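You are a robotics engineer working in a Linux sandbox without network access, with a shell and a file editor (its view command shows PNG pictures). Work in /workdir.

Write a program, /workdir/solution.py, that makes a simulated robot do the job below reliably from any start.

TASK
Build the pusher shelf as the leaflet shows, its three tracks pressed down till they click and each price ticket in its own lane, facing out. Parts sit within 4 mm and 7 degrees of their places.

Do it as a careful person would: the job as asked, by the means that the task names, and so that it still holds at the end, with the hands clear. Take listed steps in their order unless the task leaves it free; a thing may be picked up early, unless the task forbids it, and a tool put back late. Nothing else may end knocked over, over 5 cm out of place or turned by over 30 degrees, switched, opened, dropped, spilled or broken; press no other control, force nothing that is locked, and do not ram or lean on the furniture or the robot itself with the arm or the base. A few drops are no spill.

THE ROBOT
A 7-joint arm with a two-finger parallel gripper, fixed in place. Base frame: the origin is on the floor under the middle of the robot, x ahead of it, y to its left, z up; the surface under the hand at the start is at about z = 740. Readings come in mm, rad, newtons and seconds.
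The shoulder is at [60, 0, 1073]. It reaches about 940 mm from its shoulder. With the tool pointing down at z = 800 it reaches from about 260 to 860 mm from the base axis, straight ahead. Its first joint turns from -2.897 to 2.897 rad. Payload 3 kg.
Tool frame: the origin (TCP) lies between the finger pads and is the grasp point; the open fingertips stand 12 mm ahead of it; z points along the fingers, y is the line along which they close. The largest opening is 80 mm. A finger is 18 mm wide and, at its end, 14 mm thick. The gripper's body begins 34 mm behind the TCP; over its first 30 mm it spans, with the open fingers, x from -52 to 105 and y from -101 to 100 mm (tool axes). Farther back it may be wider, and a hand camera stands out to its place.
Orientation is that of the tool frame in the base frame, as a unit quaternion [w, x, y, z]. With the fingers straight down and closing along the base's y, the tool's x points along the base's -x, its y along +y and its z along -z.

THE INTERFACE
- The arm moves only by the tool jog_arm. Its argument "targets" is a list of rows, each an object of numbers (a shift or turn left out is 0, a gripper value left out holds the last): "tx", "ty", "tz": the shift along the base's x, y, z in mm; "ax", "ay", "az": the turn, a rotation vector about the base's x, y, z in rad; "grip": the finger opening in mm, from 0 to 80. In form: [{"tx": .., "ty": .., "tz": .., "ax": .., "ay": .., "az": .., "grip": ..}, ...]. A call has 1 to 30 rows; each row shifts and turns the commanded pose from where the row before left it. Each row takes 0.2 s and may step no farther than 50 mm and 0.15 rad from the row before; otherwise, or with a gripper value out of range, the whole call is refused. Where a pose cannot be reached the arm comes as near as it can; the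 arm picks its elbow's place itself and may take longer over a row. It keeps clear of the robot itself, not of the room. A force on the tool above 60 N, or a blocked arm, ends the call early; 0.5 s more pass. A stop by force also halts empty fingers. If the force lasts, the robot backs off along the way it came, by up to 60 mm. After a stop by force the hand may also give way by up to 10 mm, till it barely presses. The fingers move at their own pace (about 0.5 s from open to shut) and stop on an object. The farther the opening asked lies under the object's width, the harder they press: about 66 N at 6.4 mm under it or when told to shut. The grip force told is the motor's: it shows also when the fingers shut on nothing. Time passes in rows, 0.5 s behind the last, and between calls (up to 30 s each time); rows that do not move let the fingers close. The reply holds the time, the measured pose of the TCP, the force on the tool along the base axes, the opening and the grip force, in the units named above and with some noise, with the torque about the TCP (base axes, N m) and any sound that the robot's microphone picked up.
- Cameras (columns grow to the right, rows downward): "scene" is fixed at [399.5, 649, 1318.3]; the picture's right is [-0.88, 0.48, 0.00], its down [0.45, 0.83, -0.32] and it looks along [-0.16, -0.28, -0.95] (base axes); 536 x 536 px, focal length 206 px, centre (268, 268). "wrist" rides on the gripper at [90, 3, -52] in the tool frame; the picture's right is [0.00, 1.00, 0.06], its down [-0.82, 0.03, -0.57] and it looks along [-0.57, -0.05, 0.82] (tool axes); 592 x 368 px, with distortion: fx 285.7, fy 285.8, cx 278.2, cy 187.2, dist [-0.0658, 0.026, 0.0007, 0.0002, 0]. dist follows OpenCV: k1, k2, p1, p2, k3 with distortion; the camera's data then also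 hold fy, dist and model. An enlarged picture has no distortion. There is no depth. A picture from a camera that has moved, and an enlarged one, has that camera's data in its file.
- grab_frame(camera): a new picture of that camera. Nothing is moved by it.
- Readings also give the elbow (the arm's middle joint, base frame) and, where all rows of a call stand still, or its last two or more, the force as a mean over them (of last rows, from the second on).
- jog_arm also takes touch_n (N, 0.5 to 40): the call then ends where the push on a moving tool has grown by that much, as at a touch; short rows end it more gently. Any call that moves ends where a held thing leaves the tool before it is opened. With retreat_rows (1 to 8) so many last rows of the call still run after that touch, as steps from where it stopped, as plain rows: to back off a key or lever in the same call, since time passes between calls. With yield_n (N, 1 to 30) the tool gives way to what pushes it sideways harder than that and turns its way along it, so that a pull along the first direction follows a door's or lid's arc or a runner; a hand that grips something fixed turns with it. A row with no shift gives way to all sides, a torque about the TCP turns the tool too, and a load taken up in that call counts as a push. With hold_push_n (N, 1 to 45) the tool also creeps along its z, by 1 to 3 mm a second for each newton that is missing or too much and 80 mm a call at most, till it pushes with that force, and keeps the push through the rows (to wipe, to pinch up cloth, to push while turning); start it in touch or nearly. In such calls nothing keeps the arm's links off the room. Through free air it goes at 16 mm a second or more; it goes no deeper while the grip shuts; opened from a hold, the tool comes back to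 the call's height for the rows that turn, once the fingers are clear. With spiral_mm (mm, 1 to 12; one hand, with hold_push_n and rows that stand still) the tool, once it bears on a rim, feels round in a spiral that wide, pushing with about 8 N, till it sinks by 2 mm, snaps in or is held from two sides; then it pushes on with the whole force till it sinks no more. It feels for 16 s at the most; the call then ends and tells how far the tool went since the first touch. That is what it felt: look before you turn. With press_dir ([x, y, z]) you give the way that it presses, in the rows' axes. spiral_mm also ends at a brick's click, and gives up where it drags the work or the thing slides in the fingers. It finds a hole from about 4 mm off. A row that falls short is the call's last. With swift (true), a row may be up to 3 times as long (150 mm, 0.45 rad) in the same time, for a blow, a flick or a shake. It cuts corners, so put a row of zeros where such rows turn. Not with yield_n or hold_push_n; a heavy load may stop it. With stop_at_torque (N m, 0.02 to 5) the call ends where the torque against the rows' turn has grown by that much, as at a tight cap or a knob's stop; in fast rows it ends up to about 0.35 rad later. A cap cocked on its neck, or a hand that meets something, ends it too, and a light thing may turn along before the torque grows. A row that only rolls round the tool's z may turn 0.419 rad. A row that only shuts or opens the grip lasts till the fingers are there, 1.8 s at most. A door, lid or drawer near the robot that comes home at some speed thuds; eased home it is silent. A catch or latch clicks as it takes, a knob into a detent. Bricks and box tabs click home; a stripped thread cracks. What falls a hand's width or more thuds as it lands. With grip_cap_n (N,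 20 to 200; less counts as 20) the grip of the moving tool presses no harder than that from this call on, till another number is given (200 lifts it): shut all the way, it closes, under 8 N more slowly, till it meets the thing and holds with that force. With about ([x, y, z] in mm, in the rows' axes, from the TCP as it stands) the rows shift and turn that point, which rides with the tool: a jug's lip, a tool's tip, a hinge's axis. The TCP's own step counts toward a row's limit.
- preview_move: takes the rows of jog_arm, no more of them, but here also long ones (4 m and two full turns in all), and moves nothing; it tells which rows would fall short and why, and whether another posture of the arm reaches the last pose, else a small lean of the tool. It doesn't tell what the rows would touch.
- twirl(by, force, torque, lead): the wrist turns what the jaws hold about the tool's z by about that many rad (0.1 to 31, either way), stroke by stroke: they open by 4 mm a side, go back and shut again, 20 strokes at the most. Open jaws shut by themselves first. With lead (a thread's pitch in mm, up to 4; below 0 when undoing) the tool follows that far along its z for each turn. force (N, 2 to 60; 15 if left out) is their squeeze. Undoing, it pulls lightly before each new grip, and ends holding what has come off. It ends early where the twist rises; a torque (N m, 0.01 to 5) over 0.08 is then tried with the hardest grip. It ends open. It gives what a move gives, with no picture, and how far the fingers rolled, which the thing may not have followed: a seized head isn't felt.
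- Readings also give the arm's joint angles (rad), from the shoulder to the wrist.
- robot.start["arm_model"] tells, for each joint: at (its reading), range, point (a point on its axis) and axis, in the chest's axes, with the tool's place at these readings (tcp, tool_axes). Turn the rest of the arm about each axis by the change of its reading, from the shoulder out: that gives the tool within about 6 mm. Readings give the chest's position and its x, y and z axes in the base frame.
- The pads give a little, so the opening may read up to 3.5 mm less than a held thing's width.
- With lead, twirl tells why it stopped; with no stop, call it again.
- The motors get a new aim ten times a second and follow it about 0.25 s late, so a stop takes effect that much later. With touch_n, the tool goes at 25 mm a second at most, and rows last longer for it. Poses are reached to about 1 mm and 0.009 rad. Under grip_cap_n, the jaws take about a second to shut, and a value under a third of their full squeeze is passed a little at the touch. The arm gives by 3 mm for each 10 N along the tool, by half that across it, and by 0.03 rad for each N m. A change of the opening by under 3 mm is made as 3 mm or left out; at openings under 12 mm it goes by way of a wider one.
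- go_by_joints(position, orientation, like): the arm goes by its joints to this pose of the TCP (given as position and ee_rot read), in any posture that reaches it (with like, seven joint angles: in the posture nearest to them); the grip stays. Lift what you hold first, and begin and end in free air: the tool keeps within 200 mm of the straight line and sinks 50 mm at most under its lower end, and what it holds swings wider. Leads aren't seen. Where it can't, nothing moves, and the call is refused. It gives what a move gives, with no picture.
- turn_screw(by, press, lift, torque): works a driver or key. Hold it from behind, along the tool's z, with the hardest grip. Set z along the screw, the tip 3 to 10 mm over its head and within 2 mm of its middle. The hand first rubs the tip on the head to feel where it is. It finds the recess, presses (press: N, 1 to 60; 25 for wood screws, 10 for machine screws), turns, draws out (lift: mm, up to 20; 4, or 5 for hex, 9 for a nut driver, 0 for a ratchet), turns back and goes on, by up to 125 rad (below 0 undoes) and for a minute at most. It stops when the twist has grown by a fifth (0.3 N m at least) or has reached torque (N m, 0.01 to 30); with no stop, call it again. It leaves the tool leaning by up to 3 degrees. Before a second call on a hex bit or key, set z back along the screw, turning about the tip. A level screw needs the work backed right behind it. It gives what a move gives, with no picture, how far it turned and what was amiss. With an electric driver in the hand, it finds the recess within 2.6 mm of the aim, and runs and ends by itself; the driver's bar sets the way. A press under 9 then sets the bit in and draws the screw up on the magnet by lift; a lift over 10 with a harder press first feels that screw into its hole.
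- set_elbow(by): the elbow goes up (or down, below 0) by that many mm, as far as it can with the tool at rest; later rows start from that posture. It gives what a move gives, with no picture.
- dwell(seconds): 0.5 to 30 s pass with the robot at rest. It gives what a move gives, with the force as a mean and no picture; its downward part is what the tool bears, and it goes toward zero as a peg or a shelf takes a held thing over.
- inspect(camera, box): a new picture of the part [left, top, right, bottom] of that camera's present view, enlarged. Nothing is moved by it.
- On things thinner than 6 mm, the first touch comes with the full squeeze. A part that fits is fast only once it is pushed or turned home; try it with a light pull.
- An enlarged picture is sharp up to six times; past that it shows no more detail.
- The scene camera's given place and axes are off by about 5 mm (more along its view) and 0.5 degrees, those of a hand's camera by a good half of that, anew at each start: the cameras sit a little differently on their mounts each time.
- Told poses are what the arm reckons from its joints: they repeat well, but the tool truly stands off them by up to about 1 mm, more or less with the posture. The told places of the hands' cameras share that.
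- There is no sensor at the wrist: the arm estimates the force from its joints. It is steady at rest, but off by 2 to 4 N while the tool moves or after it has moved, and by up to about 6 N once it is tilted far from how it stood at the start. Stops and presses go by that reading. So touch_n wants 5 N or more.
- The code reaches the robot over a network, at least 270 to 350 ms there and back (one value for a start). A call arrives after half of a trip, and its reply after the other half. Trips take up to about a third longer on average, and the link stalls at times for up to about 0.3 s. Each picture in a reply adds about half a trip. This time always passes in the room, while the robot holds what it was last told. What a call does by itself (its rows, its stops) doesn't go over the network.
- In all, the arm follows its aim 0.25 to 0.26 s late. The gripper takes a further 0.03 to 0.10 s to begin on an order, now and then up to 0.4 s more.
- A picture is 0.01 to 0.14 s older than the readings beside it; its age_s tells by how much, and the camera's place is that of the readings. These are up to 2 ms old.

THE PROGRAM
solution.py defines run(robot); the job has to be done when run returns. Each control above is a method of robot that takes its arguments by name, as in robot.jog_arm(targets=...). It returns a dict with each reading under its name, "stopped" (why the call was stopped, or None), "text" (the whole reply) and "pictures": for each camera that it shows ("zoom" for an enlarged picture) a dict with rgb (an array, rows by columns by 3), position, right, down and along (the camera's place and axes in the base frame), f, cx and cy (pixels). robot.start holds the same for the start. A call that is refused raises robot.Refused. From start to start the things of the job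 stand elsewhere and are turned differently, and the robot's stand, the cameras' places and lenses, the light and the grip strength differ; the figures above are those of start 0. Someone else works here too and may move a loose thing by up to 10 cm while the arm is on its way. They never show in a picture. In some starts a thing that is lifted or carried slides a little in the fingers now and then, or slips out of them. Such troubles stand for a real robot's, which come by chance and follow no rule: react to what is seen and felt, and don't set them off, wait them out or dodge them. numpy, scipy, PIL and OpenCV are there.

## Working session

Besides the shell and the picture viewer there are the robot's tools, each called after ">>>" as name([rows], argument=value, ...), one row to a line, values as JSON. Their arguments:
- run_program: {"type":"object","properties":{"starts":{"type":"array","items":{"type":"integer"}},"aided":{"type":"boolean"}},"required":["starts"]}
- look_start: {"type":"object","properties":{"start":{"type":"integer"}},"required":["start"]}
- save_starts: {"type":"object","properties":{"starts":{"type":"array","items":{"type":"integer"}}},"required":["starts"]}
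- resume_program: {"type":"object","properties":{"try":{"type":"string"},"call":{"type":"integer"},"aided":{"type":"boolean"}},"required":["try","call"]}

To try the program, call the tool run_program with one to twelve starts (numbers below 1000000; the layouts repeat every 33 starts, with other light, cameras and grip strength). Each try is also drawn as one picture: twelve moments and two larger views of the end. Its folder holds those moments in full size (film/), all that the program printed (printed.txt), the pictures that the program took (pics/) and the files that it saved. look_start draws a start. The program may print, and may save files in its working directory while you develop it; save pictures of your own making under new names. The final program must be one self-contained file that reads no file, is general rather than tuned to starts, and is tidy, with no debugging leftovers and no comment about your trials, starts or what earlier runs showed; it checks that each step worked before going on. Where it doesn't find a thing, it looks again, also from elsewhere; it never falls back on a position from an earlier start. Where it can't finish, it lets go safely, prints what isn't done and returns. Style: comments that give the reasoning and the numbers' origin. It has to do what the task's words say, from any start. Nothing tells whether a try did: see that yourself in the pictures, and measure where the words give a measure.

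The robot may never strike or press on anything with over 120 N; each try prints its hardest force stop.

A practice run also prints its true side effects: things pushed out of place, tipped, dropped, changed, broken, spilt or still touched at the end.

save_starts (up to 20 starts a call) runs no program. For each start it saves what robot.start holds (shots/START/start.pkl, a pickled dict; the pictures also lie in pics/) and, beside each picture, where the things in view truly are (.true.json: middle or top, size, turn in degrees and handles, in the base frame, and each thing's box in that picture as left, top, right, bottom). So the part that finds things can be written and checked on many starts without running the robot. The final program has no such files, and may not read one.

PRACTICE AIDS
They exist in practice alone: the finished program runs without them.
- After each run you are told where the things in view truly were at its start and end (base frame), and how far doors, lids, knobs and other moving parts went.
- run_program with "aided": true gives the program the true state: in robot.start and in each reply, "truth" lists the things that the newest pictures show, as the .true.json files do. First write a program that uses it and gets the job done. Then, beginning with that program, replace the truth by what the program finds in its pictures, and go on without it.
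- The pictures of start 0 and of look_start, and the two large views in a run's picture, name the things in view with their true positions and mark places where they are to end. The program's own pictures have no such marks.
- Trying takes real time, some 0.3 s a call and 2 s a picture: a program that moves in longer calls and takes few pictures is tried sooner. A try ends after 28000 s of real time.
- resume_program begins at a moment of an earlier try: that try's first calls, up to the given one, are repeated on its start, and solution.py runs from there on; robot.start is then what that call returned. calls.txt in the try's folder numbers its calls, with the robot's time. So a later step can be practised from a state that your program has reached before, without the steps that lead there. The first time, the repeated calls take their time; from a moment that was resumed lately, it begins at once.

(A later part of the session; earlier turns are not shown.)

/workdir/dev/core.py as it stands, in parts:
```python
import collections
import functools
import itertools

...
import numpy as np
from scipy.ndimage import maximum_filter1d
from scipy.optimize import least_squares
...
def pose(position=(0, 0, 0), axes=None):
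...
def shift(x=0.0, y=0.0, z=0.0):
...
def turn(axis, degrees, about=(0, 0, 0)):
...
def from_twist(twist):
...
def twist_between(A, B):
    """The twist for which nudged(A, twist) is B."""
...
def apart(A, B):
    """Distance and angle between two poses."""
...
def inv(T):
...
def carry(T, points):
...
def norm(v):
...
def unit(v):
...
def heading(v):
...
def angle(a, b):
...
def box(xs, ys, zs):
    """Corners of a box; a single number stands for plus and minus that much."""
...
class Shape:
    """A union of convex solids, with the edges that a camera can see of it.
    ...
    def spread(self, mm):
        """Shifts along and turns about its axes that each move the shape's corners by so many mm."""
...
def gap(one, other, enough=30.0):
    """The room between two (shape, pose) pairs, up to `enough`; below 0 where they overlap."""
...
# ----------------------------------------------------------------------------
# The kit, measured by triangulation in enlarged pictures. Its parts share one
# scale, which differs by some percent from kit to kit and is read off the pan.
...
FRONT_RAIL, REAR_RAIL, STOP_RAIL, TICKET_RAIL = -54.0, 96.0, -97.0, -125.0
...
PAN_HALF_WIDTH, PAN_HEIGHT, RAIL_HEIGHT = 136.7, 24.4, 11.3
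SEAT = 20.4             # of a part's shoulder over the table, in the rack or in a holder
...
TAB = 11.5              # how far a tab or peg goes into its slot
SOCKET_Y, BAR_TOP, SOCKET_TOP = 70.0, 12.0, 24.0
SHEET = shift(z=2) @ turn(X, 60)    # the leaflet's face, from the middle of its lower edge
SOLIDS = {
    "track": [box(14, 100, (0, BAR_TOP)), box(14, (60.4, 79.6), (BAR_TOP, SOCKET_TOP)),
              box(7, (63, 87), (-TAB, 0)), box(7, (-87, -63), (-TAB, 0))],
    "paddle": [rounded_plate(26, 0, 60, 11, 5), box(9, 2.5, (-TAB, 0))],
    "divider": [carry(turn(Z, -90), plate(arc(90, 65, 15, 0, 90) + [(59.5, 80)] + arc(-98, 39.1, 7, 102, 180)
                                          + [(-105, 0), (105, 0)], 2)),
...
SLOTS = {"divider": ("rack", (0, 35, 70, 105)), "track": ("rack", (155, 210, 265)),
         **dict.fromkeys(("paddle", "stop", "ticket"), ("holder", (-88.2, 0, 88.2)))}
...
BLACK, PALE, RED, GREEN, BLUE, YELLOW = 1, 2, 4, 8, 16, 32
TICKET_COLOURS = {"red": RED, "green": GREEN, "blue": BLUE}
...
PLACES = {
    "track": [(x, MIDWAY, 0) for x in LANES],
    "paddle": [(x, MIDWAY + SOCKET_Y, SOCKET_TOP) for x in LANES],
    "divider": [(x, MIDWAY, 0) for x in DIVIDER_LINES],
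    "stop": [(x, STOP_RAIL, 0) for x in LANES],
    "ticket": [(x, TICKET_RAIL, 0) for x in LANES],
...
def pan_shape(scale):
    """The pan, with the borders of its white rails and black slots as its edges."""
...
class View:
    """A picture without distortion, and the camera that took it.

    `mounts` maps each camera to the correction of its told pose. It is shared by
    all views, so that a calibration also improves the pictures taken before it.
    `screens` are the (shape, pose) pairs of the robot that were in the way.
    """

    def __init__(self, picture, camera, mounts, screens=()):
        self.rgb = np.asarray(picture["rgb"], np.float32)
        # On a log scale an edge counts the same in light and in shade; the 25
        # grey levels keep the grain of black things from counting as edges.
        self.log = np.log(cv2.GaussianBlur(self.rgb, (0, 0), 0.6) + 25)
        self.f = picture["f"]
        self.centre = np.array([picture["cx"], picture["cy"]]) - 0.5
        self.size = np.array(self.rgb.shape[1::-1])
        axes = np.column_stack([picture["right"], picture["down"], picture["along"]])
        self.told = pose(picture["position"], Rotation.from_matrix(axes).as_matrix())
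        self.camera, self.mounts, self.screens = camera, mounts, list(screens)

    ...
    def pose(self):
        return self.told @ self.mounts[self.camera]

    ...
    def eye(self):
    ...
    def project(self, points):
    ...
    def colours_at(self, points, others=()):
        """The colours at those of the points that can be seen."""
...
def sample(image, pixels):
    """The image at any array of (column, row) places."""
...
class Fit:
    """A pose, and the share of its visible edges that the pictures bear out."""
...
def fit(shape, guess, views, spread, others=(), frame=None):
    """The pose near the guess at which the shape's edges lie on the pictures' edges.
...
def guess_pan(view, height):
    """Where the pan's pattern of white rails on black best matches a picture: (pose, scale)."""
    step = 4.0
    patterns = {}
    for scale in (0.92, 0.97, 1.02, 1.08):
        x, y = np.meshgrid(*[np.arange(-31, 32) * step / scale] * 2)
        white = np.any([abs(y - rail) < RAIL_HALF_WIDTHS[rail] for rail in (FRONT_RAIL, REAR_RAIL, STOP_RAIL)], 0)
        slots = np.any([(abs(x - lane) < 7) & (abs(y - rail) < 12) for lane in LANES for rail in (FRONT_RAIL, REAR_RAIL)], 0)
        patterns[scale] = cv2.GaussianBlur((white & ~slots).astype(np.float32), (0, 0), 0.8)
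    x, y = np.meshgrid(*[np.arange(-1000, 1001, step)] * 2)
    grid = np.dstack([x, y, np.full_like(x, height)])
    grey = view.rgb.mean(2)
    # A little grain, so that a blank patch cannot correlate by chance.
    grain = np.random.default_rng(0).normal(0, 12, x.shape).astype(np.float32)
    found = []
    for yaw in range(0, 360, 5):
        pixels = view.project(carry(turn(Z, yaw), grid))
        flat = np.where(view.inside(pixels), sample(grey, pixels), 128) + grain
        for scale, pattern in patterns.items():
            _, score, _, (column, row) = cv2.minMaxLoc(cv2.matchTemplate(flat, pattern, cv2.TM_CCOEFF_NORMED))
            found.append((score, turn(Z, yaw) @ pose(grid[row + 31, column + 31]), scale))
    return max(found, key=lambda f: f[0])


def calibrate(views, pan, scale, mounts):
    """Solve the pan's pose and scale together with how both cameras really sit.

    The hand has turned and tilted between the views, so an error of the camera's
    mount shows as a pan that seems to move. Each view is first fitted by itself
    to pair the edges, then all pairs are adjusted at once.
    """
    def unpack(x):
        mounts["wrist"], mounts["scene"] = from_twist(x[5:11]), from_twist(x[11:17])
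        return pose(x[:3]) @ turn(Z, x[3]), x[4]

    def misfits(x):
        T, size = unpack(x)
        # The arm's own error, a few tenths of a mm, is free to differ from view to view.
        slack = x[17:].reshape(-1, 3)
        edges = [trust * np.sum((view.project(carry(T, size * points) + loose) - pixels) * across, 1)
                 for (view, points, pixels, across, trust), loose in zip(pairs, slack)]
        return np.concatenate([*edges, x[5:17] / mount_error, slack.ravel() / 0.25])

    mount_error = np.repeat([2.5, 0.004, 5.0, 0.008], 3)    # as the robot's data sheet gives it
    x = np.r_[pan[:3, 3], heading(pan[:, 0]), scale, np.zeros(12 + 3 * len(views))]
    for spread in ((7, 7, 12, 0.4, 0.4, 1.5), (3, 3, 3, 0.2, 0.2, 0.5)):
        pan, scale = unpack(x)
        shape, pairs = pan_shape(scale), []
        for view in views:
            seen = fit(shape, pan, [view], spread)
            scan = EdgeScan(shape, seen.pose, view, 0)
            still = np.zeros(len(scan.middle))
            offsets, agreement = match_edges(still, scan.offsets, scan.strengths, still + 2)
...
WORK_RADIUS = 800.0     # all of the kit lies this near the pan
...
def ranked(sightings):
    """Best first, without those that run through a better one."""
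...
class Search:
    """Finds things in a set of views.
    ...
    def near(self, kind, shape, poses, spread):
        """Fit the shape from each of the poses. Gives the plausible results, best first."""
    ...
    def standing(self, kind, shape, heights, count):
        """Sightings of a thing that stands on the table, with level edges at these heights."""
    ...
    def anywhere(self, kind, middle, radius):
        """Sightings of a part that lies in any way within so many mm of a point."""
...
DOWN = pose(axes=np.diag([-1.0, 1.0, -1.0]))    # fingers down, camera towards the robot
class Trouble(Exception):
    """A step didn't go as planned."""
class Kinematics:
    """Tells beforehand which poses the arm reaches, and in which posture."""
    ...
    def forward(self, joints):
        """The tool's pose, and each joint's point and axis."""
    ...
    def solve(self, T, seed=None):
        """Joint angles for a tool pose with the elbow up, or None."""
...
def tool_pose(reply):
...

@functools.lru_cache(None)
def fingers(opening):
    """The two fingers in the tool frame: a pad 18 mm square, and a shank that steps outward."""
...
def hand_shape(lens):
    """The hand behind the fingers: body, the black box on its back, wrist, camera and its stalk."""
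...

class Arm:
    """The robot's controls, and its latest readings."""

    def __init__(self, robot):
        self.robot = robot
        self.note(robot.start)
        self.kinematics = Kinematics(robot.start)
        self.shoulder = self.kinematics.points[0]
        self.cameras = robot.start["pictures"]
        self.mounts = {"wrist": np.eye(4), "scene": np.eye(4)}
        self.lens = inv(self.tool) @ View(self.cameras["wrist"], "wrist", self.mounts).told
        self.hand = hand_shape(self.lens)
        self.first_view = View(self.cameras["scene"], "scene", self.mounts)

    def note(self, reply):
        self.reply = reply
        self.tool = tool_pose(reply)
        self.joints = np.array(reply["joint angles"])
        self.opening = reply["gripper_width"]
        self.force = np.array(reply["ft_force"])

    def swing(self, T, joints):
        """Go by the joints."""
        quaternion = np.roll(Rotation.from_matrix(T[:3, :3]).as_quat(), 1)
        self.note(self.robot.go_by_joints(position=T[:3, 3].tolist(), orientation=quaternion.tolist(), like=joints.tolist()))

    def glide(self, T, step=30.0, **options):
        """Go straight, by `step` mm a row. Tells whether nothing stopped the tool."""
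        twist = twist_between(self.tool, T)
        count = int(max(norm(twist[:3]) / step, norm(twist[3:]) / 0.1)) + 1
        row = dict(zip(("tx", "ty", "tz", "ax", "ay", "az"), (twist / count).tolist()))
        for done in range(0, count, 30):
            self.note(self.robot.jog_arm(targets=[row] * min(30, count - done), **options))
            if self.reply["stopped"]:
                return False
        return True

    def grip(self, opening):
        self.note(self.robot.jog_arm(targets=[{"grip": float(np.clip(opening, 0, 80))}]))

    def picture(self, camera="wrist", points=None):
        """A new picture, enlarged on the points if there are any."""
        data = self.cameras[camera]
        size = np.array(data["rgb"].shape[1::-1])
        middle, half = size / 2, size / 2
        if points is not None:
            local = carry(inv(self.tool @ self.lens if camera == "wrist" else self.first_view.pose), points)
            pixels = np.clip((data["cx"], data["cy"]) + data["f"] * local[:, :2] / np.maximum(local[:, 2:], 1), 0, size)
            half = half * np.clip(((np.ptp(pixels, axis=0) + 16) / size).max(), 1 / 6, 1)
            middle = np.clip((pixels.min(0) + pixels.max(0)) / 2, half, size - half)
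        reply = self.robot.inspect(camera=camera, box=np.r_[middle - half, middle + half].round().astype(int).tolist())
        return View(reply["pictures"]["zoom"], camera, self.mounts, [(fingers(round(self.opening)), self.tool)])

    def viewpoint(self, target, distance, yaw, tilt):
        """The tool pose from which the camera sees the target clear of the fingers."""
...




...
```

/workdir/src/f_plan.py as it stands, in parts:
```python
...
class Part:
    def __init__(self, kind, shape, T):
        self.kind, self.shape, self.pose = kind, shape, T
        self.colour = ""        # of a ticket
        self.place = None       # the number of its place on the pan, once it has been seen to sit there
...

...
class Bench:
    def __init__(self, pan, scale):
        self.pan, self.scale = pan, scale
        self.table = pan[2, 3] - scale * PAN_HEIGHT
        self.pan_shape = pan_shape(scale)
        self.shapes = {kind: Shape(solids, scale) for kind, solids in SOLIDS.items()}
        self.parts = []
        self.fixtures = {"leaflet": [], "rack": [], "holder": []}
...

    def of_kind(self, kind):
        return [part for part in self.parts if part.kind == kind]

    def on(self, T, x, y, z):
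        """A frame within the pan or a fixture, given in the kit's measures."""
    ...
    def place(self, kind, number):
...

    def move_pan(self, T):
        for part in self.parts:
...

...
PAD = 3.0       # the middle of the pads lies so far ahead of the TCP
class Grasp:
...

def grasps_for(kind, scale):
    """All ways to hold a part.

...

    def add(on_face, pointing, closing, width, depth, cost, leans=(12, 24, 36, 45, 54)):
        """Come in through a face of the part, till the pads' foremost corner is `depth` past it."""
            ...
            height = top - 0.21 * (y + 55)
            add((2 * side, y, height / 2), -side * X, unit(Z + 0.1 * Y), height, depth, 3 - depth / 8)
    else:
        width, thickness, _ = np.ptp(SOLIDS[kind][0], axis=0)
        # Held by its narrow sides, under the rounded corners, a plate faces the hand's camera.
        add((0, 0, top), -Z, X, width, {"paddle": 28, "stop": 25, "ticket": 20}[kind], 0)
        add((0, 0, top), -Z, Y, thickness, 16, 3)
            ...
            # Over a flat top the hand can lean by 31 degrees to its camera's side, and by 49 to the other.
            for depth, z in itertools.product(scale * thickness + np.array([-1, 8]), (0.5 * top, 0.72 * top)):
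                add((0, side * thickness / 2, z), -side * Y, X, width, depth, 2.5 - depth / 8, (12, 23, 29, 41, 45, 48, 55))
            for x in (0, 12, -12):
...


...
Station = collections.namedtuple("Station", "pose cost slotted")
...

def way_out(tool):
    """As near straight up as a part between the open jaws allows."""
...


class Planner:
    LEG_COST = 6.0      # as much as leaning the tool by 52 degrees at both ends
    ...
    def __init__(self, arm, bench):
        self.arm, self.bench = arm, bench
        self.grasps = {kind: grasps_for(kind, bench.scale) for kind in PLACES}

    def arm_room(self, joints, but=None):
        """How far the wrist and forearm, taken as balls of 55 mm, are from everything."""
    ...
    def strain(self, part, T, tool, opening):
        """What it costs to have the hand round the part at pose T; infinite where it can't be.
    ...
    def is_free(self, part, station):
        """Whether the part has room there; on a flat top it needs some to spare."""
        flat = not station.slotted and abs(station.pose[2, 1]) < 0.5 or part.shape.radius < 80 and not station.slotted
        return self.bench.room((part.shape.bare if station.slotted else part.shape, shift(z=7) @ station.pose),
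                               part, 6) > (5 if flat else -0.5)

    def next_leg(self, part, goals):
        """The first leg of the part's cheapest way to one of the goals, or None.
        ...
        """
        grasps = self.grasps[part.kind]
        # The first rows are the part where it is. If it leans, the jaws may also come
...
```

View /tmp/a.png

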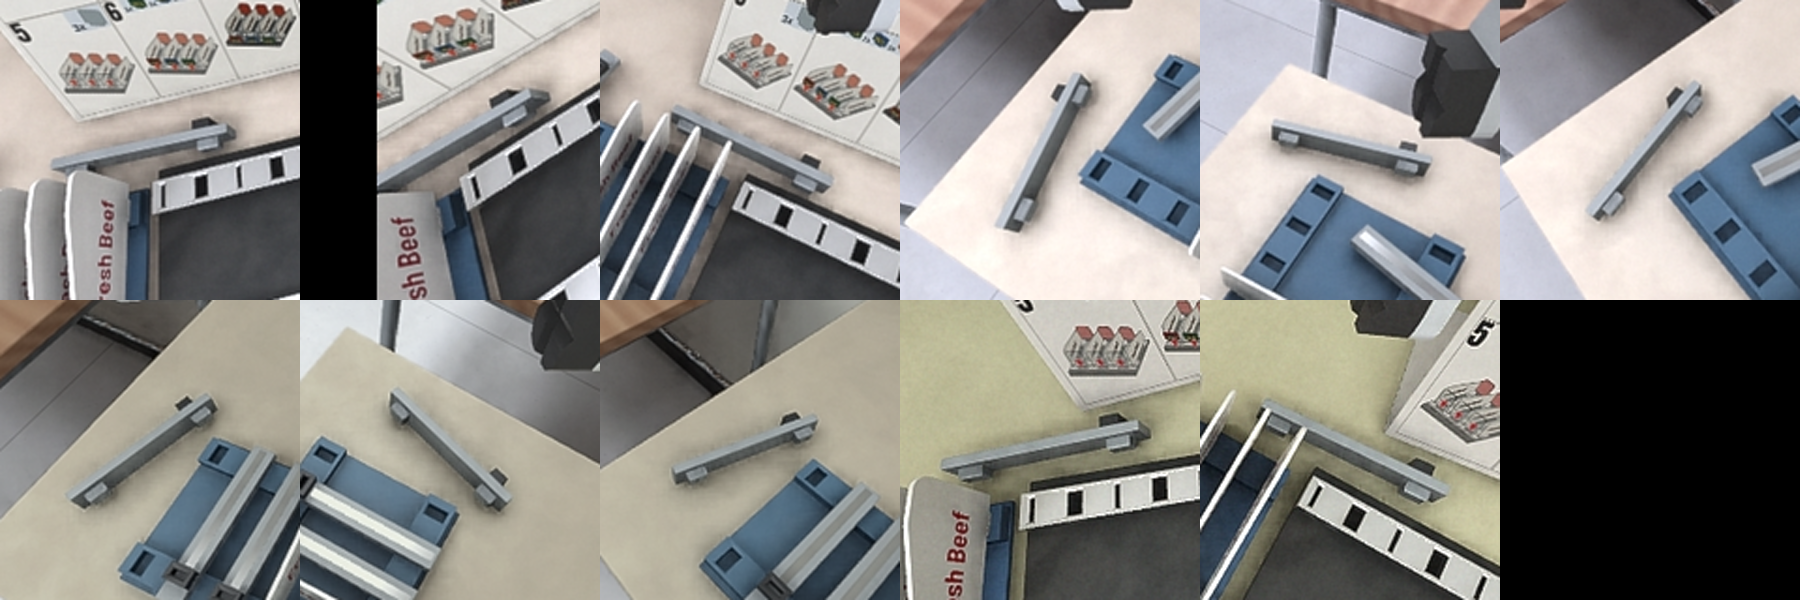

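```bash
cd /workdir && python - <<'E'
p='src/e_arm.py'; s=open(p).read()
a=s.index('class Arm:')
s=s[:a]+'''class Arm:
    """The robot's controls, and its latest readings."""

    def __init__(self, robot):
        self.robot = robot
        self.snaps = 0
        self.note(robot.start)
        self.kinematics = Kinematics(robot.start)
        self.shoulder = self.kinematics.points[0]
        self.camera = robot.start["pictures"]["wrist"]
        self.mount = np.eye(4)
        self.lens = inv(self.tool) @ View(self.camera, self.mount).pose
        self.hand = hand_shape(self.lens)

    def note(self, reply):
        self.stopped = reply.get("stopped") or ""
        self.tool = tool_pose(reply)
        self.joints = np.array(reply["joint angles"])
        self.opening = reply["gripper_width"]
        self.snaps += any(sound in str(reply.get("heard")) for sound in ("snap", "click"))

    def swing(self, T, joints, halvings=2):
        """Go by the joints; a way that is refused as too wide is taken in halves."""
        quaternion = np.roll(Rotation.from_matrix(T[:3, :3]).as_quat(), 1)
        try:
            self.note(self.robot.go_by_joints(position=T[:3, 3].tolist(), orientation=quaternion.tolist(), like=joints.tolist()))
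        except self.robot.Refused:
            if not halvings:
                raise Trouble("the arm found no way") from None
            midway = (self.joints + joints) / 2
            self.swing(self.kinematics.forward(midway)[0], midway, halvings - 1)
            self.swing(T, joints, halvings - 1)

    def follow(self, poses, step=30.0, **options):
        """Go straight from pose to pose, by at most `step` mm a row. Tells whether nothing stopped the tool."""
        rows = []
        for A, B in zip([self.tool, *poses], poses):
            twist = twist_between(A, B)
            count = int(max(norm(twist[:3]) / step, norm(twist[3:]) / min(0.13, step / 100))) + 1
            rows += [dict(zip(("tx", "ty", "tz", "ax", "ay", "az"), (twist / count).tolist()))] * count
        for done in range(0, len(rows), 30):
            self.note(self.robot.jog_arm(targets=rows[done:done + 30], **options))
            if self.stopped:
                return False
        return True

    def glide(self, T, step=30.0, **options):
        return self.follow([T], step, **options)

    def push_down(self, force, **options):
        self.note(self.robot.jog_arm(targets=[{}] * 6, hold_push_n=force, press_dir=[0, 0, -1], **options))

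    def grip(self, opening):
        self.note(self.robot.jog_arm(targets=[{"grip": float(np.clip(opening, 0, 80))}]))

    def picture(self, points=None):
        """A new picture from the hand, free of distortion, and enlarged on the points if there are any."""
        size = np.array(self.camera["rgb"].shape[1::-1])
        middle, half = size / 2, size / 2
        if points is not None:
            local = carry(inv(self.tool @ self.lens), points)
            pixels = (self.camera["cx"], self.camera["cy"]) + self.camera["f"] * local[:, :2] / np.maximum(local[:, 2:], 1)
            pixels = np.clip(pixels, 0, size)
            half = half * np.clip(((np.ptp(pixels, axis=0) + 16) / size).max(), 1 / 6, 1)
            middle = np.clip((pixels.min(0) + pixels.max(0)) / 2, half, size - half)
        reply = self.robot.inspect(camera="wrist", box=np.r_[middle - half, middle + half].round().astype(int).tolist())
        return View(reply["pictures"]["zoom"], self.mount, [(fingers(round(self.opening)), self.tool)])

    def viewpoint(self, target, distance, yaw, tilt):
        """The tool pose from which the camera sees the target clear of the fingers."""
        T = turn(Z, yaw) @ turn(Y, tilt) @ DOWN
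        # The fingertips lie 52 degrees off the tool's z as the camera sees them.
        sight = turn(Y, -28)[:3, 2]
        return pose(target - carry(T, self.lens[:3, 3] + distance * sight)) @ T
'''
open(p,'w').write(s)

p='src/c_fit.py'; s=open(p).read()
s=s.replace('''    `mounts` maps each camera to the correction of its told pose. It is shared by
    all views, so that a calibration also improves the pictures taken before it.''','''    `mount` is the correction of the camera's told pose. It is shared by all its
    views, so that a calibration also improves the pictures taken before it.''')
s=s.replace("def __init__(self, picture, camera, mounts, screens=()):","def __init__(self, picture, mount, screens=()):")
s=s.replace("self.camera, self.mounts, self.screens = camera, mounts, list(screens)","self.mount, self.screens = mount, list(screens)")
s=s.replace("self.told @ self.mounts[self.camera]","self.told @ self.mount")
open(p,'w').write(s)

p='src/d1_pan.py'; s=open(p).read()
s=s.replace("def calibrate(views, pan, scale, mounts):","def calibrate(views, pan, scale, mount):").replace("how both cameras really sit","how the hand's camera really sits")
s=s.replace('''mounts["wrist"], mounts["scene"] = from_twist(x[5:11]), from_twist(x[11:17])''','''mount[:] = from_twist(x[5:11])''')
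s=s.replace("x[17:]","x[11:]").replace("x[5:17]","x[5:11]").replace("np.repeat([2.5, 0.004, 5.0, 0.008], 3)","np.repeat([2.5, 0.004], 3)").replace("np.zeros(12 + 3","np.zeros(6 + 3")
s=s.replace("best matches a picture: (pose, scale).","best matches a picture: (score, pose, scale).")
open(p,'w').write(s)

p='src/f_plan.py'; s=open(p).read()
s=s.replace("(0.5 * top, 0.72 * top)):","(0.2 * top, 0.5 * top, 0.72 * top)):")
s=s.replace("width, depth, 2.5 - depth / 8, (12,","width, depth, 2.5 - depth / 8 + abs(z / top - 0.6), (12,")
s=s.replace('''height, depth, 3 - depth / 8)
''','''height, depth, 3 - depth / 8)
        # Where the hand has no room across it, a tab serves to lift it clear.
        for y, side in itertools.product((75, -75), (1, -1)):
            add((2 * side, y, -11.5), -side * X, Y, 24, 4 * scale - 1, 5, (12,))
''')
s=s.replace('''        flat = not station.slotted and abs(station.pose[2, 1]) < 0.5 or part.shape.radius < 80 and not station.slotted
        return self.bench.room((part.shape.bare if station.slotted else part.shape, shift(z=7) @ station.pose),
                               part, 6) > (5 if flat else -0.5)''','''        if station.slotted:
            return self.bench.room((part.shape.bare, shift(z=3) @ station.pose), part, 1) > -1
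        on_end = part.kind == "divider" and station.pose[2, 1] > 0.5
        return self.bench.room((part.shape, shift(z=7) @ station.pose), part, 6) > (0.5 if on_end else 5)''')
a=s.index('def way_out(tool):'); b=s.index('class Planner:')
s=s[:a]+s[b:]
s=s.replace('''    def move_pan(self, T):''','''    def in_slot(self, part):
        """Whether a part stands in a slot, be it one that it came in or one that it is meant for."""
        slots = self.slots(part.kind) + [self.place(part.kind, number) for number in range(len(PLACES[part.kind]))]
        return angle(part.pose[:3, 2], Z) < 8 and min(apart(part.pose, T)[0] for T in slots) < 6

    def move_pan(self, T):''')
open(p,'w').write(s)
E
cat > src/g_move.py <<'E'


# ----------------------------------------------------------------------------
# Moving the hand and the parts
# ----------------------------------------------------------------------------

class Dropped(Trouble):
    """The part has left the fingers."""


class Mover:
    MARGIN = 12.0   # kept from everything by a carried part and by the hand

    def __init__(self, arm, bench):
        self.arm, self.bench = arm, bench
        self.planner = Planner(arm, bench)
        self.load = None        # the part in the fingers,
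        self.held = None        # its pose in the tool frame,
        self.taken = None       # and the opening, that pose, and that pose as the camera saw it, when it was taken

    def room(self, tool, enough):
        bodies = [(self.arm.hand, tool), (fingers(round(self.arm.opening)), tool)]
        if self.load:
            bodies.append((self.load.shape, tool @ self.held))
        for body in reversed(bodies):
            enough = self.bench.room(body, self.load, enough)
        return enough

    def in_free_air(self, joints):
        return self.room(self.arm.kinematics.forward(joints)[0], 26) > 25 and self.planner.arm_room(joints, self.load) > 15

    def travel(self, T):
        """Rise as high as the way needs, swing over by the joints, and come straight down to a pose."""
        arm, kinematics = self.arm, self.arm.kinematics
        posture = kinematics.solve(T)
        for height in self.bench.table + np.arange(160, 401, 40):
            start, end = (shift(z=max(height - P[2, 3], 0)) @ P for P in (arm.tool, T))
            if start[2, 3] > arm.tool[2, 3] + 3:
                arm.glide(start)
            joints = kinematics.solve(end, posture)
            if joints is not None and all(map(self.in_free_air, np.linspace(arm.joints, joints, 14)[1:])):
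                arm.swing(end, joints)
                if end[2, 3] > T[2, 3]:
                    arm.glide(T, 15)
                if apart(arm.tool, T)[0] > 8:
                    raise Trouble("the arm fell short")
                return
        raise Trouble("the arm has no free way")

    def way_out(self, part, tool, opening):
        """The pose from which the open jaws come down on a part: above it, unless the part itself is in that way."""
        up = unit(Z - tool[2, 1] * tool[:3, 1])
        free = all(gap((shape, pose(far * up) @ tool), part.body, 1) > 0
                   for far in (12, 24, 36, 48) for shape in (fingers(round(opening) + 4), self.arm.hand))
        return pose(48 * (up if free else -tool[:3, 2])) @ tool

    def widest(self, part, tool, opening):
        """The opening with as much more play as the part's neighbours leave room for."""
        for wider in np.minimum(opening + np.array([14, 7]), 80):
            if self.bench.room((fingers(round(wider)), shift(z=4) @ tool), part, 4) > 3:
                return wider
        return opening

    def take(self, part, leg):
        arm, grasp = self.arm, leg.grasp
        opening = self.widest(part, leg.tool, leg.opening)
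        above = self.way_out(part, leg.tool, opening)
        arm.grip(opening)
        self.travel(above)
        # A thin part that lies flat offers so little that the fingertips go on till they touch down beside it.
        if arm.glide(pose(8 * unit(above[:3, 3] - leg.tool[:3, 3])) @ leg.tool, 5, touch_n=12):
            arm.glide(shift(z=-3.5 if grasp.depth < 9 else 0) @ leg.tool, 2, touch_n=9)
        short = arm.tool[2, 3] - leg.tool[2, 3]
        arrived = short < min(0.4 * grasp.depth + 0.5, 4) and apart(arm.tool, leg.tool)[0] < 6
        if arrived:
            arm.grip(0)
        debug("take", short=short, off=tw(leg.tool, arm.tool), w=grasp.width, opening=arm.opening)  # DEBUG
        # The pads give by up to 3.5 mm; a part that leans may jam across its corners.
        if not arrived or not max(grasp.width - 5, 1) < arm.opening < (grasp.width + leg.opening) / 2 + 2:
            arm.grip(opening)
            arm.glide(above, 10)
            raise Trouble("the fingers missed it" if arrived else "something is in the fingers' way")
        slip = inv(arm.tool) @ leg.tool
        # The jaws centre the part, and square it up unless they hold only two narrow sides.
        x, _, z, *spin = twist_between(np.eye(4), slip)
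        slip = from_twist(np.r_[x, 0, z, spin * (Y if grasp.width < 40 else np.ones(3))])
        self.load, self.held = part, slip @ inv(grasp.pose)
        view = self.picture_of_load()
        self.taken = arm.opening, self.held, self.fit_load(view, self.held, 1.5, 1.5).pose
        debug("A", view=view, T=arm.tool @ self.taken[2], q=self.fit_load(view, self.held, 1.5, 1.5).quality, d=tw(self.held, self.taken[2]))  # DEBUG
        # Out of a slot slowly, lest the part binds and takes its holder along.
        self.go([shift(z=18) @ arm.tool], 4)

    def picture_of_load(self):
        corners = carry(self.arm.tool @ self.held, self.load.shape.corners)
        return self.arm.picture(np.vstack([corners + offset for offset in box(10, 10, 10)]))

    def fit_load(self, view, held, mm, degrees):
        """The part's pose in the tool frame. It can only have slid and turned between the pads."""
        tool = self.arm.tool
        others = self.bench.bodies(self.load)
        seen = fit(self.load.shape, tool @ held, [view], (mm, 0.5, mm, 0.4, degrees, 0.4), others, tool @ shift(z=PAD))
        return Fit(inv(tool) @ seen.pose, seen.quality)

    def check_slide(self):
        """Compare the part's picture with the one from when it was taken, so that the camera's errors cancel."""
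        _, held, seen = self.taken
        view = self.picture_of_load()
        still = self.fit_load(view, seen, 0.4, 0.4)
        slid = max((self.fit_load(view, seen, *spread) for spread in ((2, 3), (4, 8))), key=lambda result: result.quality)
        self.held = (slid if slid.quality > still.quality + 0.1 else Fit(seen)).pose @ inv(seen) @ held
        debug("B", view=view, T=self.arm.tool @ slid.pose, T0=self.arm.tool @ seen, q0=still.quality, q=slid.quality, d=tw(seen, slid.pose))  # DEBUG

    def check_grip(self):
        self.load.pose = self.arm.tool @ self.held
        if self.arm.opening < 0.5 * self.taken[0] or "left the tool" in self.arm.stopped:
            self.load = None
            raise Dropped("it slipped out of the fingers")

    def go(self, poses, step, **options):
        free = self.arm.follow(poses, step, **options)
        self.check_grip()
        return free

    def detour(self, T):
        """Poses by which a part comes to T. On the pan that is from the side and in front of what is fitted
        already, so that it needn't go over tall parts, nor over lanes that the hand can't reach into."""
        bench = self.bench
        (start, _, _), (x, y, _) = carry(inv(bench.pan), [self.load.centre, T[:3, 3]]) / bench.scale
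        aisle = {"divider": -45, "stop": -122, "ticket": TICKET_RAIL}.get(self.load.kind)
        if aisle is None or max(abs(x), abs(y)) > PAN_HALF_WIDTH or T[2, 2] < 0.9 or abs(start - x) < 40:
            return [T]
        return [pose(bench.scale * bench.pan[:3, :3] @ (via - x, aisle - y, 0)) @ T for via in (np.clip(start, -205, 205), x)] + [T]

    def haul(self, T):
        """Carry the part to above the pose T, low all the way: what slips from there falls gently and stays near."""
        arm, kinematics, shape = self.arm, self.arm.kinematics, self.load.shape
        centre = carry(self.held, shape.centre)
        stops = [P @ inv(self.held) for P in self.detour(T)]
        last = kinematics.solve(stops[-1])
        postures = [kinematics.solve(shift(z=30) @ P, last) for P in stops[:-1]] + [last]
        way, joints = [arm.tool], arm.joints
        for stop, posture in zip(stops, postures):
            if posture is not None:
                ends = carry(way[-1], centre), carry(stop, centre)
                # The tool turns as it does when all joints turn evenly, which is the way round that they allow.
                count = int((norm(ends[1] - ends[0]) + 150 * norm((posture - joints)[4:])) / 20) + 2
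                for point, between in list(zip(np.linspace(*ends, count), np.linspace(joints, posture, count)))[1:-1]:
                    way.append(pose(point, kinematics.forward(between)[0][:3, :3]) @ pose(-centre))
                way.append(stop)
                joints = posture
        heights = [arm.tool[2, 3]]
        for P in way:
            heights.append(heights[-1] - 20)
            while (lack := self.MARGIN - self.room(shift(z=heights[-1] - P[2, 3]) @ P, self.MARGIN)) > 0:
                heights[-1] += max(lack, 4)
        # Be up a step early and stay a step late, bridge short dips, and climb no steeper than 45 degrees.
        heights = grey_closing(maximum_filter1d(heights[1:], 3), 5)
        climb = 20 * np.arange(len(way))
        heights = np.maximum.accumulate((heights - climb)[::-1])[::-1] + climb
        way = [shift(z=height - P[2, 3]) @ P for P, height in zip(way, heights)]
        debug("haul", n=len(way), top=max(heights) - self.bench.table)  # DEBUG
        self.go(way, 35)
        if max(apart(arm.tool, way[-1])) > 4:
            debug("short", d=tw(way[-1], arm.tool), q=arm.joints, want=last, why=arm.stopped)  # DEBUG
            # The elbow has taken a place from which the tool doesn't get there.
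            self.travel(way[-1])
            self.check_grip()

    def lower(self, station):
        """Set the part down from above its station. Tells whether it got there."""
        arm, tab = self.arm, self.bench.scale * TAB
        aim = station.pose @ inv(self.held)
        # The force reading wanders by some N and chamfers rub: under 12 and 18 N there are false stops.
        self.go([shift(z=max(arm.tool[2, 3] - aim[2, 3], tab + 5)) @ aim, shift(z=tab + 5) @ aim], 5, touch_n=12)
        for spiral in (5, 10, None):
            if arm.tool[2, 3] - aim[2, 3] > tab + 8:
                return False
            self.go([shift(z=tab + 4) @ aim], 5, touch_n=12)
            self.go([shift(z=-3) @ aim], 1.5, touch_n=18 if station.slotted else 9)
            debug("lower", d=tw(station.pose, self.load.pose))  # DEBUG
            if station.slotted and spiral and arm.tool[2, 3] - aim[2, 3] > 4:
                arm.push_down(15, spiral_mm=spiral)
                self.check_grip()
                debug("spiral", d=tw(station.pose, self.load.pose), why=arm.stopped[16:60])  # DEBUG
            if arm.tool[2, 3] - aim[2, 3] < 6.5 or not station.slotted:
                return True
        return False

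    def let_go(self):
        arm, part = self.arm, self.load
        opening = self.widest(part, arm.tool, min(max(arm.opening + 8, 14), 80))
        arm.grip(opening)
        self.load = None
        arm.glide(self.way_out(part, arm.tool, opening), 8)

    def set_down_here(self):
        """Lower what is held until it touches something, and leave it there."""
        if self.load:
            self.arm.glide(shift(z=self.bench.table - self.arm.tool[2, 3]) @ self.arm.tool, 4, touch_n=10)
            self.load.pose = self.arm.tool @ self.held
            self.let_go()

    def move(self, part, leg):
        """Take a part to the leg's station, or else back to where it was."""
        origin = Station(leg.tool @ inv(leg.grasp.pose), 0, self.bench.in_slot(part))
        try:
            self.take(part, leg)
            for station in (leg.station, origin):
                self.haul(station.pose)
                self.check_slide()
                if self.lower(station):
                    self.let_go()
                    return
                self.go([shift(z=15) @ self.arm.tool], 5)
        finally:
            self.set_down_here()
E
cat > src/h_look.py <<'E'


# ----------------------------------------------------------------------------
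# Looking
# ----------------------------------------------------------------------------

class Missing(Trouble):
    """A thing isn't near where it was thought to be."""


def ticket_colour(T, scale, views):
    """The colour that prevails along the ticket's top, above its print."""
    points = carry(T, scale * np.linspace((-25, 0, 32), (25, 0, 32), 15))
    seen = np.concatenate([view.colours_at(points) for view in views])
    return max(TICKET_COLOURS, key=lambda name: np.sum(seen == TICKET_COLOURS[name]))


def print_on_front(ticket, views, others):
    """How strongly (-1 to 1) the views say that the print is on the ticket's -y face.

    It covers half of the middle of its face; the other face is plain.
    """
    votes = [0.0]
    for view, side in itertools.product(views, (-1, 1)):
        face = list(itertools.product(range(-18, 19, 2), [4 * side], range(4, 29, 2)))
        squareness = unit(view.eye - ticket.centre) @ ticket.pose[:3, 1] * side
        seen = view.colours_at(carry(ticket.pose, ticket.shape.scale * np.array(face)), others)
        if squareness > 0.15 and len(seen) > len(face) / 2:
            printed = np.mean(seen != TICKET_COLOURS[ticket.colour]) > 0.2 and np.mean(seen == YELLOW) > 0.03
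            votes.append(-side * squareness * (1 if printed else -1))
    return np.clip(sum(votes), -1, 1)


class Scout:
    """Keeps the bench up to date, through the hand's camera."""

    def __init__(self, mover):
        self.mover, self.arm, self.bench = mover, mover.arm, mover.bench

    def outward(self, point):
        return unit((point - self.arm.shoulder) * (1, 1, 0))

    def beside_pan(self, degrees, farther):
        """A point on the table, so far round the shoulder from the pan and so much farther out."""
        middle = np.r_[self.bench.pan[:2, 3], self.bench.table]
        return carry(turn(Z, degrees, self.arm.shoulder), middle + farther * self.outward(middle))

    def look(self, target, distance, angles, radius=None):
        """Pictures of a point from each (yaw, tilt) that the arm can take, enlarged on so many mm round it.

        At a yaw of 0 the camera is on the robot's side; it looks straight down at a tilt of 28.
        """
        arm, views, out = self.arm, [], self.outward(target)
        ball = target + radius * unit(np.vstack([box(1, 1, 1), np.eye(3), -np.eye(3)])) if radius else None
        for yaw, tilt in angles:
            # Leaning back brings a far point within reach; more distance gets clear of what is tall.
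            for more, lean in itertools.product((0, 70, 140), (0, 8, -8, 16, -16, 24, 32, 40)):
                T = turn(np.cross(out, Z), lean, target) @ arm.viewpoint(target, distance + more, heading(out) + yaw, tilt)
                joints = arm.kinematics.solve(T)
                if joints is not None and T[2, 3] > self.bench.table + 160 and self.mover.in_free_air(joints):
                    with contextlib.suppress(Trouble):
                        self.mover.travel(T)
                        if arm.opening < 70:
                            arm.grip(80)
                        views.append(arm.picture(ball))
                    break
        if not views:
            raise Trouble("the camera can't get there")
        return views

    def find_pan(self, scene):
        """Find the pan, and with it the kit's scale, the table's height and the camera's true mount."""
        bench, height = self.bench, self.bench.pan[2, 3]
        hints = [guess_pan(scene, height)[1][:3, 3]] + [carry(turn(Z, bearing), (600, 0, height)) for bearing in (0, 40, -40, 80, -80)]
        for hint in hints:
            score, pan, scale = guess_pan(self.look(hint, 450, [(0, 20)])[0], height)
            debug("guess", score=score)  # DEBUG
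            if score > 0.6:     # the pan correlates at 0.8 or so, other things at under 0.5
                break
        else:
            raise Trouble("the pan wasn't found")
        views = self.look(pan[:3, 3], 400, [(0, 20), (-90, 0), (0, -15), (90, 0), (150, 15)], 190)
        bench.set_kit(*calibrate(views, pan, scale, self.arm.mount))

    def check_pan(self):
        """Measure the pan anew: it lies loose, and shifts under a push."""
        bench = self.bench
        views = self.look(bench.pan[:3, 3], 360, [(-35, 5), (45, 15)], 170)
        others = bench.bodies()[1:]
        fits = [fit(bench.pan_shape, bench.pan, views, (mm, mm, 0.2, 0.02, 0.02, mm / 3), others) for mm in (2, 10)]
        if max(result.quality for result in fits) < 0.4:
            guess = guess_pan(views[-1], bench.pan[2, 3])[1]
            fits.append(fit(bench.pan_shape, guess, views, (10, 10, 0.2, 0.02, 0.02, 3), others))
        best = max(fits, key=lambda result: result.quality)
        debug("pan", q=best.quality, d=tw(bench.pan, best.pose)[[0, 1, 2, 5]])  # DEBUG
        if best.quality > 0.4:
            bench.move_pan(pose((*best.pose[:2, 3], bench.pan[2, 3])) @ turn(Z, heading(best.pose[:, 0])))

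    def find_leaflet(self):
        """It stands behind the pan, and has a scale of its own."""
        views = []
        for degrees, farther, tilt in ((0, 330, -30), (-20, 150, -5), (20, 150, -5), (-35, 300, -25), (35, 300, -25)):
            views += self.look(self.beside_pan(degrees, farther) + 125 * Z, 480, [(0, tilt)])
            if len(views) >= 3:
                search, found = Search(views, self.bench), []
                for scale in np.arange(0.92, 1.09, 0.02):
                    shape = Shape(SOLIDS["leaflet"], scale)
                    found += search.standing("leaflet", shape, np.array([2 * scale, shape.corners[:, 2].max()]), 1)
                debug("leaflet", c=[(f.evidence, f.clearness, f.shape.scale) for f in ranked(found)[:2]])  # DEBUG
                if found:
                    self.bench.fixtures["leaflet"] = [ranked(found)[0][:2]]
                    return
        raise Trouble("the leaflet wasn't found")

    def read_leaflet(self):
        """The tickets' colours from left to right: three bars at the foot of the panel "from above"."""
        shape, T = self.bench.fixtures["leaflet"][0]
        patch = np.array(list(itertools.product(np.arange(-8, 8.1, 0.5), np.arange(-9, 9.1, 0.5), [0])))
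        bars = carry(T @ SHEET, shape.scale * np.array([patch + (x, 24.5, 0) for x in (123, 150, 177.5)]))
        for distance, yaw in ((340, 0), (300, 30), (420, -30)):
            view = self.look(bars.mean((0, 1)), distance, [(yaw, -15)], 70)[0]
            rgb = sample(view.rgb, view.project(bars))
            # The paper tells the light's colour.
            rgb = rgb / np.percentile(view.rgb, 85, axis=(0, 1))
            tints = (rgb - rgb.mean(2, keepdims=True)).mean(1)
            scores = sorted((tints[range(3), order].sum(), order) for order in itertools.permutations(range(3)))
            debug("order", view=view, best=scores[-1], second=scores[-2][0])  # DEBUG
            if scores[-1][0] - scores[-2][0] > 0.01:
                return [list(TICKET_COLOURS)[channel] for channel in scores[-1][1]]
        raise Trouble("the leaflet couldn't be read")

    def find_fixtures(self, views):
        bench, shapes = self.bench, self.bench.shapes
        bench.fixtures["rack"] = bench.fixtures["holder"] = []
        # The dividers hide much of the rack, and tell its ends apart; once they are gone, the ends are alike.
        full = Shape(SOLIDS["rack"] + [SOLIDS["divider"][0] + (x, 0, SEAT) for x in SLOTS["divider"][1]], bench.scale)
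        for kind, looks, count in (("rack", (full, shapes["rack"]), 1), ("holder", (shapes["holder"],), 3)):
            search, heights = Search(views, bench), np.unique(shapes[kind].corners[:, 2])
            found = ranked([sighting for shape in looks for sighting in search.standing(kind, shape, heights, 4 * count)])
            debug(kind, c=[(f.evidence, f.clearness) for f in found[:count + 1]])  # DEBUG
            bench.fixtures[kind] = [(shapes[kind], min((T, T @ turn(Z, 180, shapes[kind].centre))[:1 if shape is full else 2],
                                                       key=lambda P: apart(P, bench.pan)[0])) for shape, T, _, _ in found[:count]]

    def lacking(self, kind):
        return len(PLACES[kind]) - len(self.bench.of_kind(kind))

    def find_parts(self, views, middle, radius):
        """Enter the parts that are still lacking: first those in slots, then one by one those that lie about."""
        def enter(kind, sightings):
            for shape, T, _, _ in sightings[:self.lacking(kind)]:
                self.bench.parts.append(Part(kind, shape, T, ticket_colour(T, shape.scale, views) if kind == "ticket" else ""))
            debug("found " + kind, c=[(f.evidence, f.clearness) for f in sightings])  # DEBUG
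            return sightings

        kinds = "divider", "ticket", "paddle", "stop", "track"      # the tallest and the clearest first
        for kind in filter(self.lacking, kinds):
            enter(kind, Search(views, self.bench).seated(kind))
        for kind in kinds:
            while self.lacking(kind) and enter(kind, Search(views, self.bench).anywhere(kind, middle, radius)[:1]):
                pass

    def take_stock(self):
        """Find the rack, the holders and all loose parts afresh."""
        bench, views = self.bench, []
        for degrees, farther, yaw in ((-20, 60, 0), (-30, 0, -90), (-42, 20, 0), (5, 120, 0), (22, 60, 0), (28, 60, 90), (45, 140, 0), (42, 60, 90)):
            views += self.look(self.beside_pan(degrees, farther), 490, [(yaw, 15)])
        bench.parts = [part for part in bench.parts if part.place is not None]
        self.find_fixtures(views)
        self.find_parts(views, bench.pan[:3, 3], WORK_RADIUS)
        # What is still lacking is hidden or faint: go over the table patch by patch, from nearer.
        for degrees, farther in itertools.product((20, -20, 0, 40, -40, 60, -60), (-90, 130)):
            if any(map(self.lacking, PLACES)):
                spot = self.beside_pan(degrees, farther)
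                closer = self.look(spot, 380, [(0, 10), (110, 10), (-110, 10)])
                if len(bench.fixtures["rack"] + bench.fixtures["holder"]) < 4:
                    self.find_fixtures(views + closer)
                self.find_parts(closer, spot, 250)
        debug("stock", views=views, bodies=bench.bodies())  # DEBUG
        if not bench.fixtures["rack"]:
            raise Trouble("the rack wasn't found")

    def hunt(self, part):
        """Find a part that has fallen or been moved, somewhere near where it was."""
        spot = np.r_[part.centre[:2], self.bench.table + 20]
        for distance, radius, angles in ((320, part.shape.radius + 70, [(0, 5), (110, 8), (-110, 8)]),
                                         (400, part.shape.radius + 170, [(55, 12), (0, 30), (-55, 12), (150, 10)])):
            views = self.look(spot, distance, angles, radius)
            search = Search(views, self.bench, part)
            found = ranked(search.seated(part.kind) + search.anywhere(part.kind, spot, radius + 30))
            debug("hunt", views=views, kind=part.kind, found=found, c=[(f.evidence, f.clearness) for f in found[:3]], spot=spot, radius=radius)  # DEBUG
            if found:
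                return found[0].pose
        raise Missing("it is out of sight")

    def locate(self, part):
        """Measure a part's pose from close by, from either side of its longest extent."""
        bench, shape = self.bench, part.shape
        for _ in range(3):
            centre, seated = part.centre, bench.in_slot(part)
            lengthwise = part.pose[:3, 1 if part.kind in ("track", "divider") else 0]
            yaw = (heading(lengthwise) - heading(self.outward(centre)) + 90) % 180 - 90
            angles = [(yaw - np.copysign(off, yaw), 3) for off in (-45, 45, 150)]
            views = self.look(centre, 300, angles[:2] if seated else angles, shape.radius + (15 if seated else 30))
            search = Search(views, bench, part)
            found = search.near(part.kind, shape, [part.pose, part.pose @ turn(Z, 180)], shape.spread(2.5))
            if not seated:
                found = ranked(found + search.anywhere(part.kind, centre, shape.radius + 30))
            debug("locate", views=views, kind=part.kind, found=found, prior=part.pose, c=[(f.evidence, f.clearness) for f in found[:2]], d=found and carry(found[0].pose, shape.centre) - centre)  # DEBUG
            part.pose = found[0].pose if found else self.hunt(part)
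            if found and norm(part.centre - centre) < 30:
                if part.kind == "ticket":
                    self.read_ticket(part, views)
                return
        raise Missing("it can't be made out")

    def read_ticket(self, ticket, views):
        """Read its colour, and turn its frame so that the print is on the -y face."""
        ticket.colour = ticket_colour(ticket.pose, ticket.shape.scale, views)
        vote = print_on_front(ticket, views, self.bench.bodies(ticket))
        if abs(vote) < 0.2:
            views = self.look(ticket.centre, 340, [(0, -15), (60, -15), (-60, -15)], 60)
            vote += print_on_front(ticket, views, self.bench.bodies(ticket))
        debug("ticket", colour=ticket.colour, vote=vote)  # DEBUG
        if vote < 0:
            ticket.pose = ticket.pose @ turn(Z, 180)
E
cat > src/i_build.py <<'E'


# ----------------------------------------------------------------------------
# The job
# ----------------------------------------------------------------------------

class Builder:
    TURNS = 9       # for each part of a step: a fallen divider may take four legs, and may fall again

    def __init__(self, robot):
        self.arm = Arm(robot)
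        # Until the pan is measured, all that is known is about how high the table is.
        self.bench = Bench(shift(600, 0, 740 + PAN_HEIGHT), 1.0)
        self.mover = Mover(self.arm, self.bench)
        self.planner = self.mover.planner
        self.scout = Scout(self.mover)
        self.scene = View(robot.start["pictures"]["scene"], np.eye(4))
        self.lanes = []     # the tickets' colours, from left to right

    def distance_out(self, part):
        return norm(part.centre - self.bench.pan[:3, 3])

    def open_places(self, part):
        """The places that the part may take. They are filled from the far side, so that none is reached over."""
        taken = [other.place for other in self.bench.of_kind(part.kind)]
        numbers = [self.lanes.index(part.colour)] if part.kind == "ticket" else range(len(PLACES[part.kind]))
        store = np.mean([T[:3, 3] for T in self.bench.slots(part.kind) or [part.pose]], 0)
        return sorted((number for number in numbers if number not in taken),
                      key=lambda number: -norm(self.bench.place(part.kind, number)[:3, 3] - store))

    def goals(self, part):
        """(number, pose) for each way in which the part would sit right."""
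        yaws = (0, 180) if part.kind in ("paddle", "stop") else (0,)
        return [(number, self.bench.place(part.kind, number) @ turn(Z, yaw)) for number in self.open_places(part) for yaw in yaws]

    def urgency(self, part):
        """The order within a step; the least goes first."""
        if part.kind == "track":
            # Those that lie about go first, from the top down, while the rails are free to turn them on.
            return self.distance_out(part) if self.bench.in_slot(part) else -part.centre[2]
        if part.kind == "ticket":
            return self.lanes.index(part.colour) * np.sign(carry(inv(self.bench.pan), part.centre)[0])
        return self.distance_out(part)

    def check_place(self, part):
        """Look at a part, and note its place if it sits in one."""
        self.scout.locate(part)
        for number, T in self.goals(part):
            distance, degrees = apart(T @ pose(part.shape.centre), part.pose @ pose(part.shape.centre))
            # The task allows 4 mm and 7 degrees; the rest is for the error of measuring. A click settles it.
            if (distance < 3.2 and degrees < 5.5) or (part.clicked and distance < 8):
                debug("placed", d=tw(T, part.pose))  # DEBUG
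                part.place, part.pose = number, T
        return part.place is not None

    def click(self, track):
        """Press a track down with the shut fingers, harder and harder, until it is heard to click."""
        arm, before = self.arm, self.arm.snaps
        for y in (0, -50, 40, 0):
            if not track.clicked:
                tools = [self.bench.on(track.pose, 0, y, BAR_TOP) @ shift(z=12) @ turn(Z, yaw) @ DOWN for yaw in (90, 0, 180, -90)]
                tool = min(tools, key=lambda T: self.planner.strain(track, track.pose, T, 0))
                arm.grip(0)
                self.mover.travel(shift(z=20) @ tool)
                for force in (15, 28, 40):
                    if arm.snaps == before:
                        # The arm gives by 3 mm for each 10 N.
                        arm.glide(shift(z=-20) @ tool, 1.5, touch_n=force)
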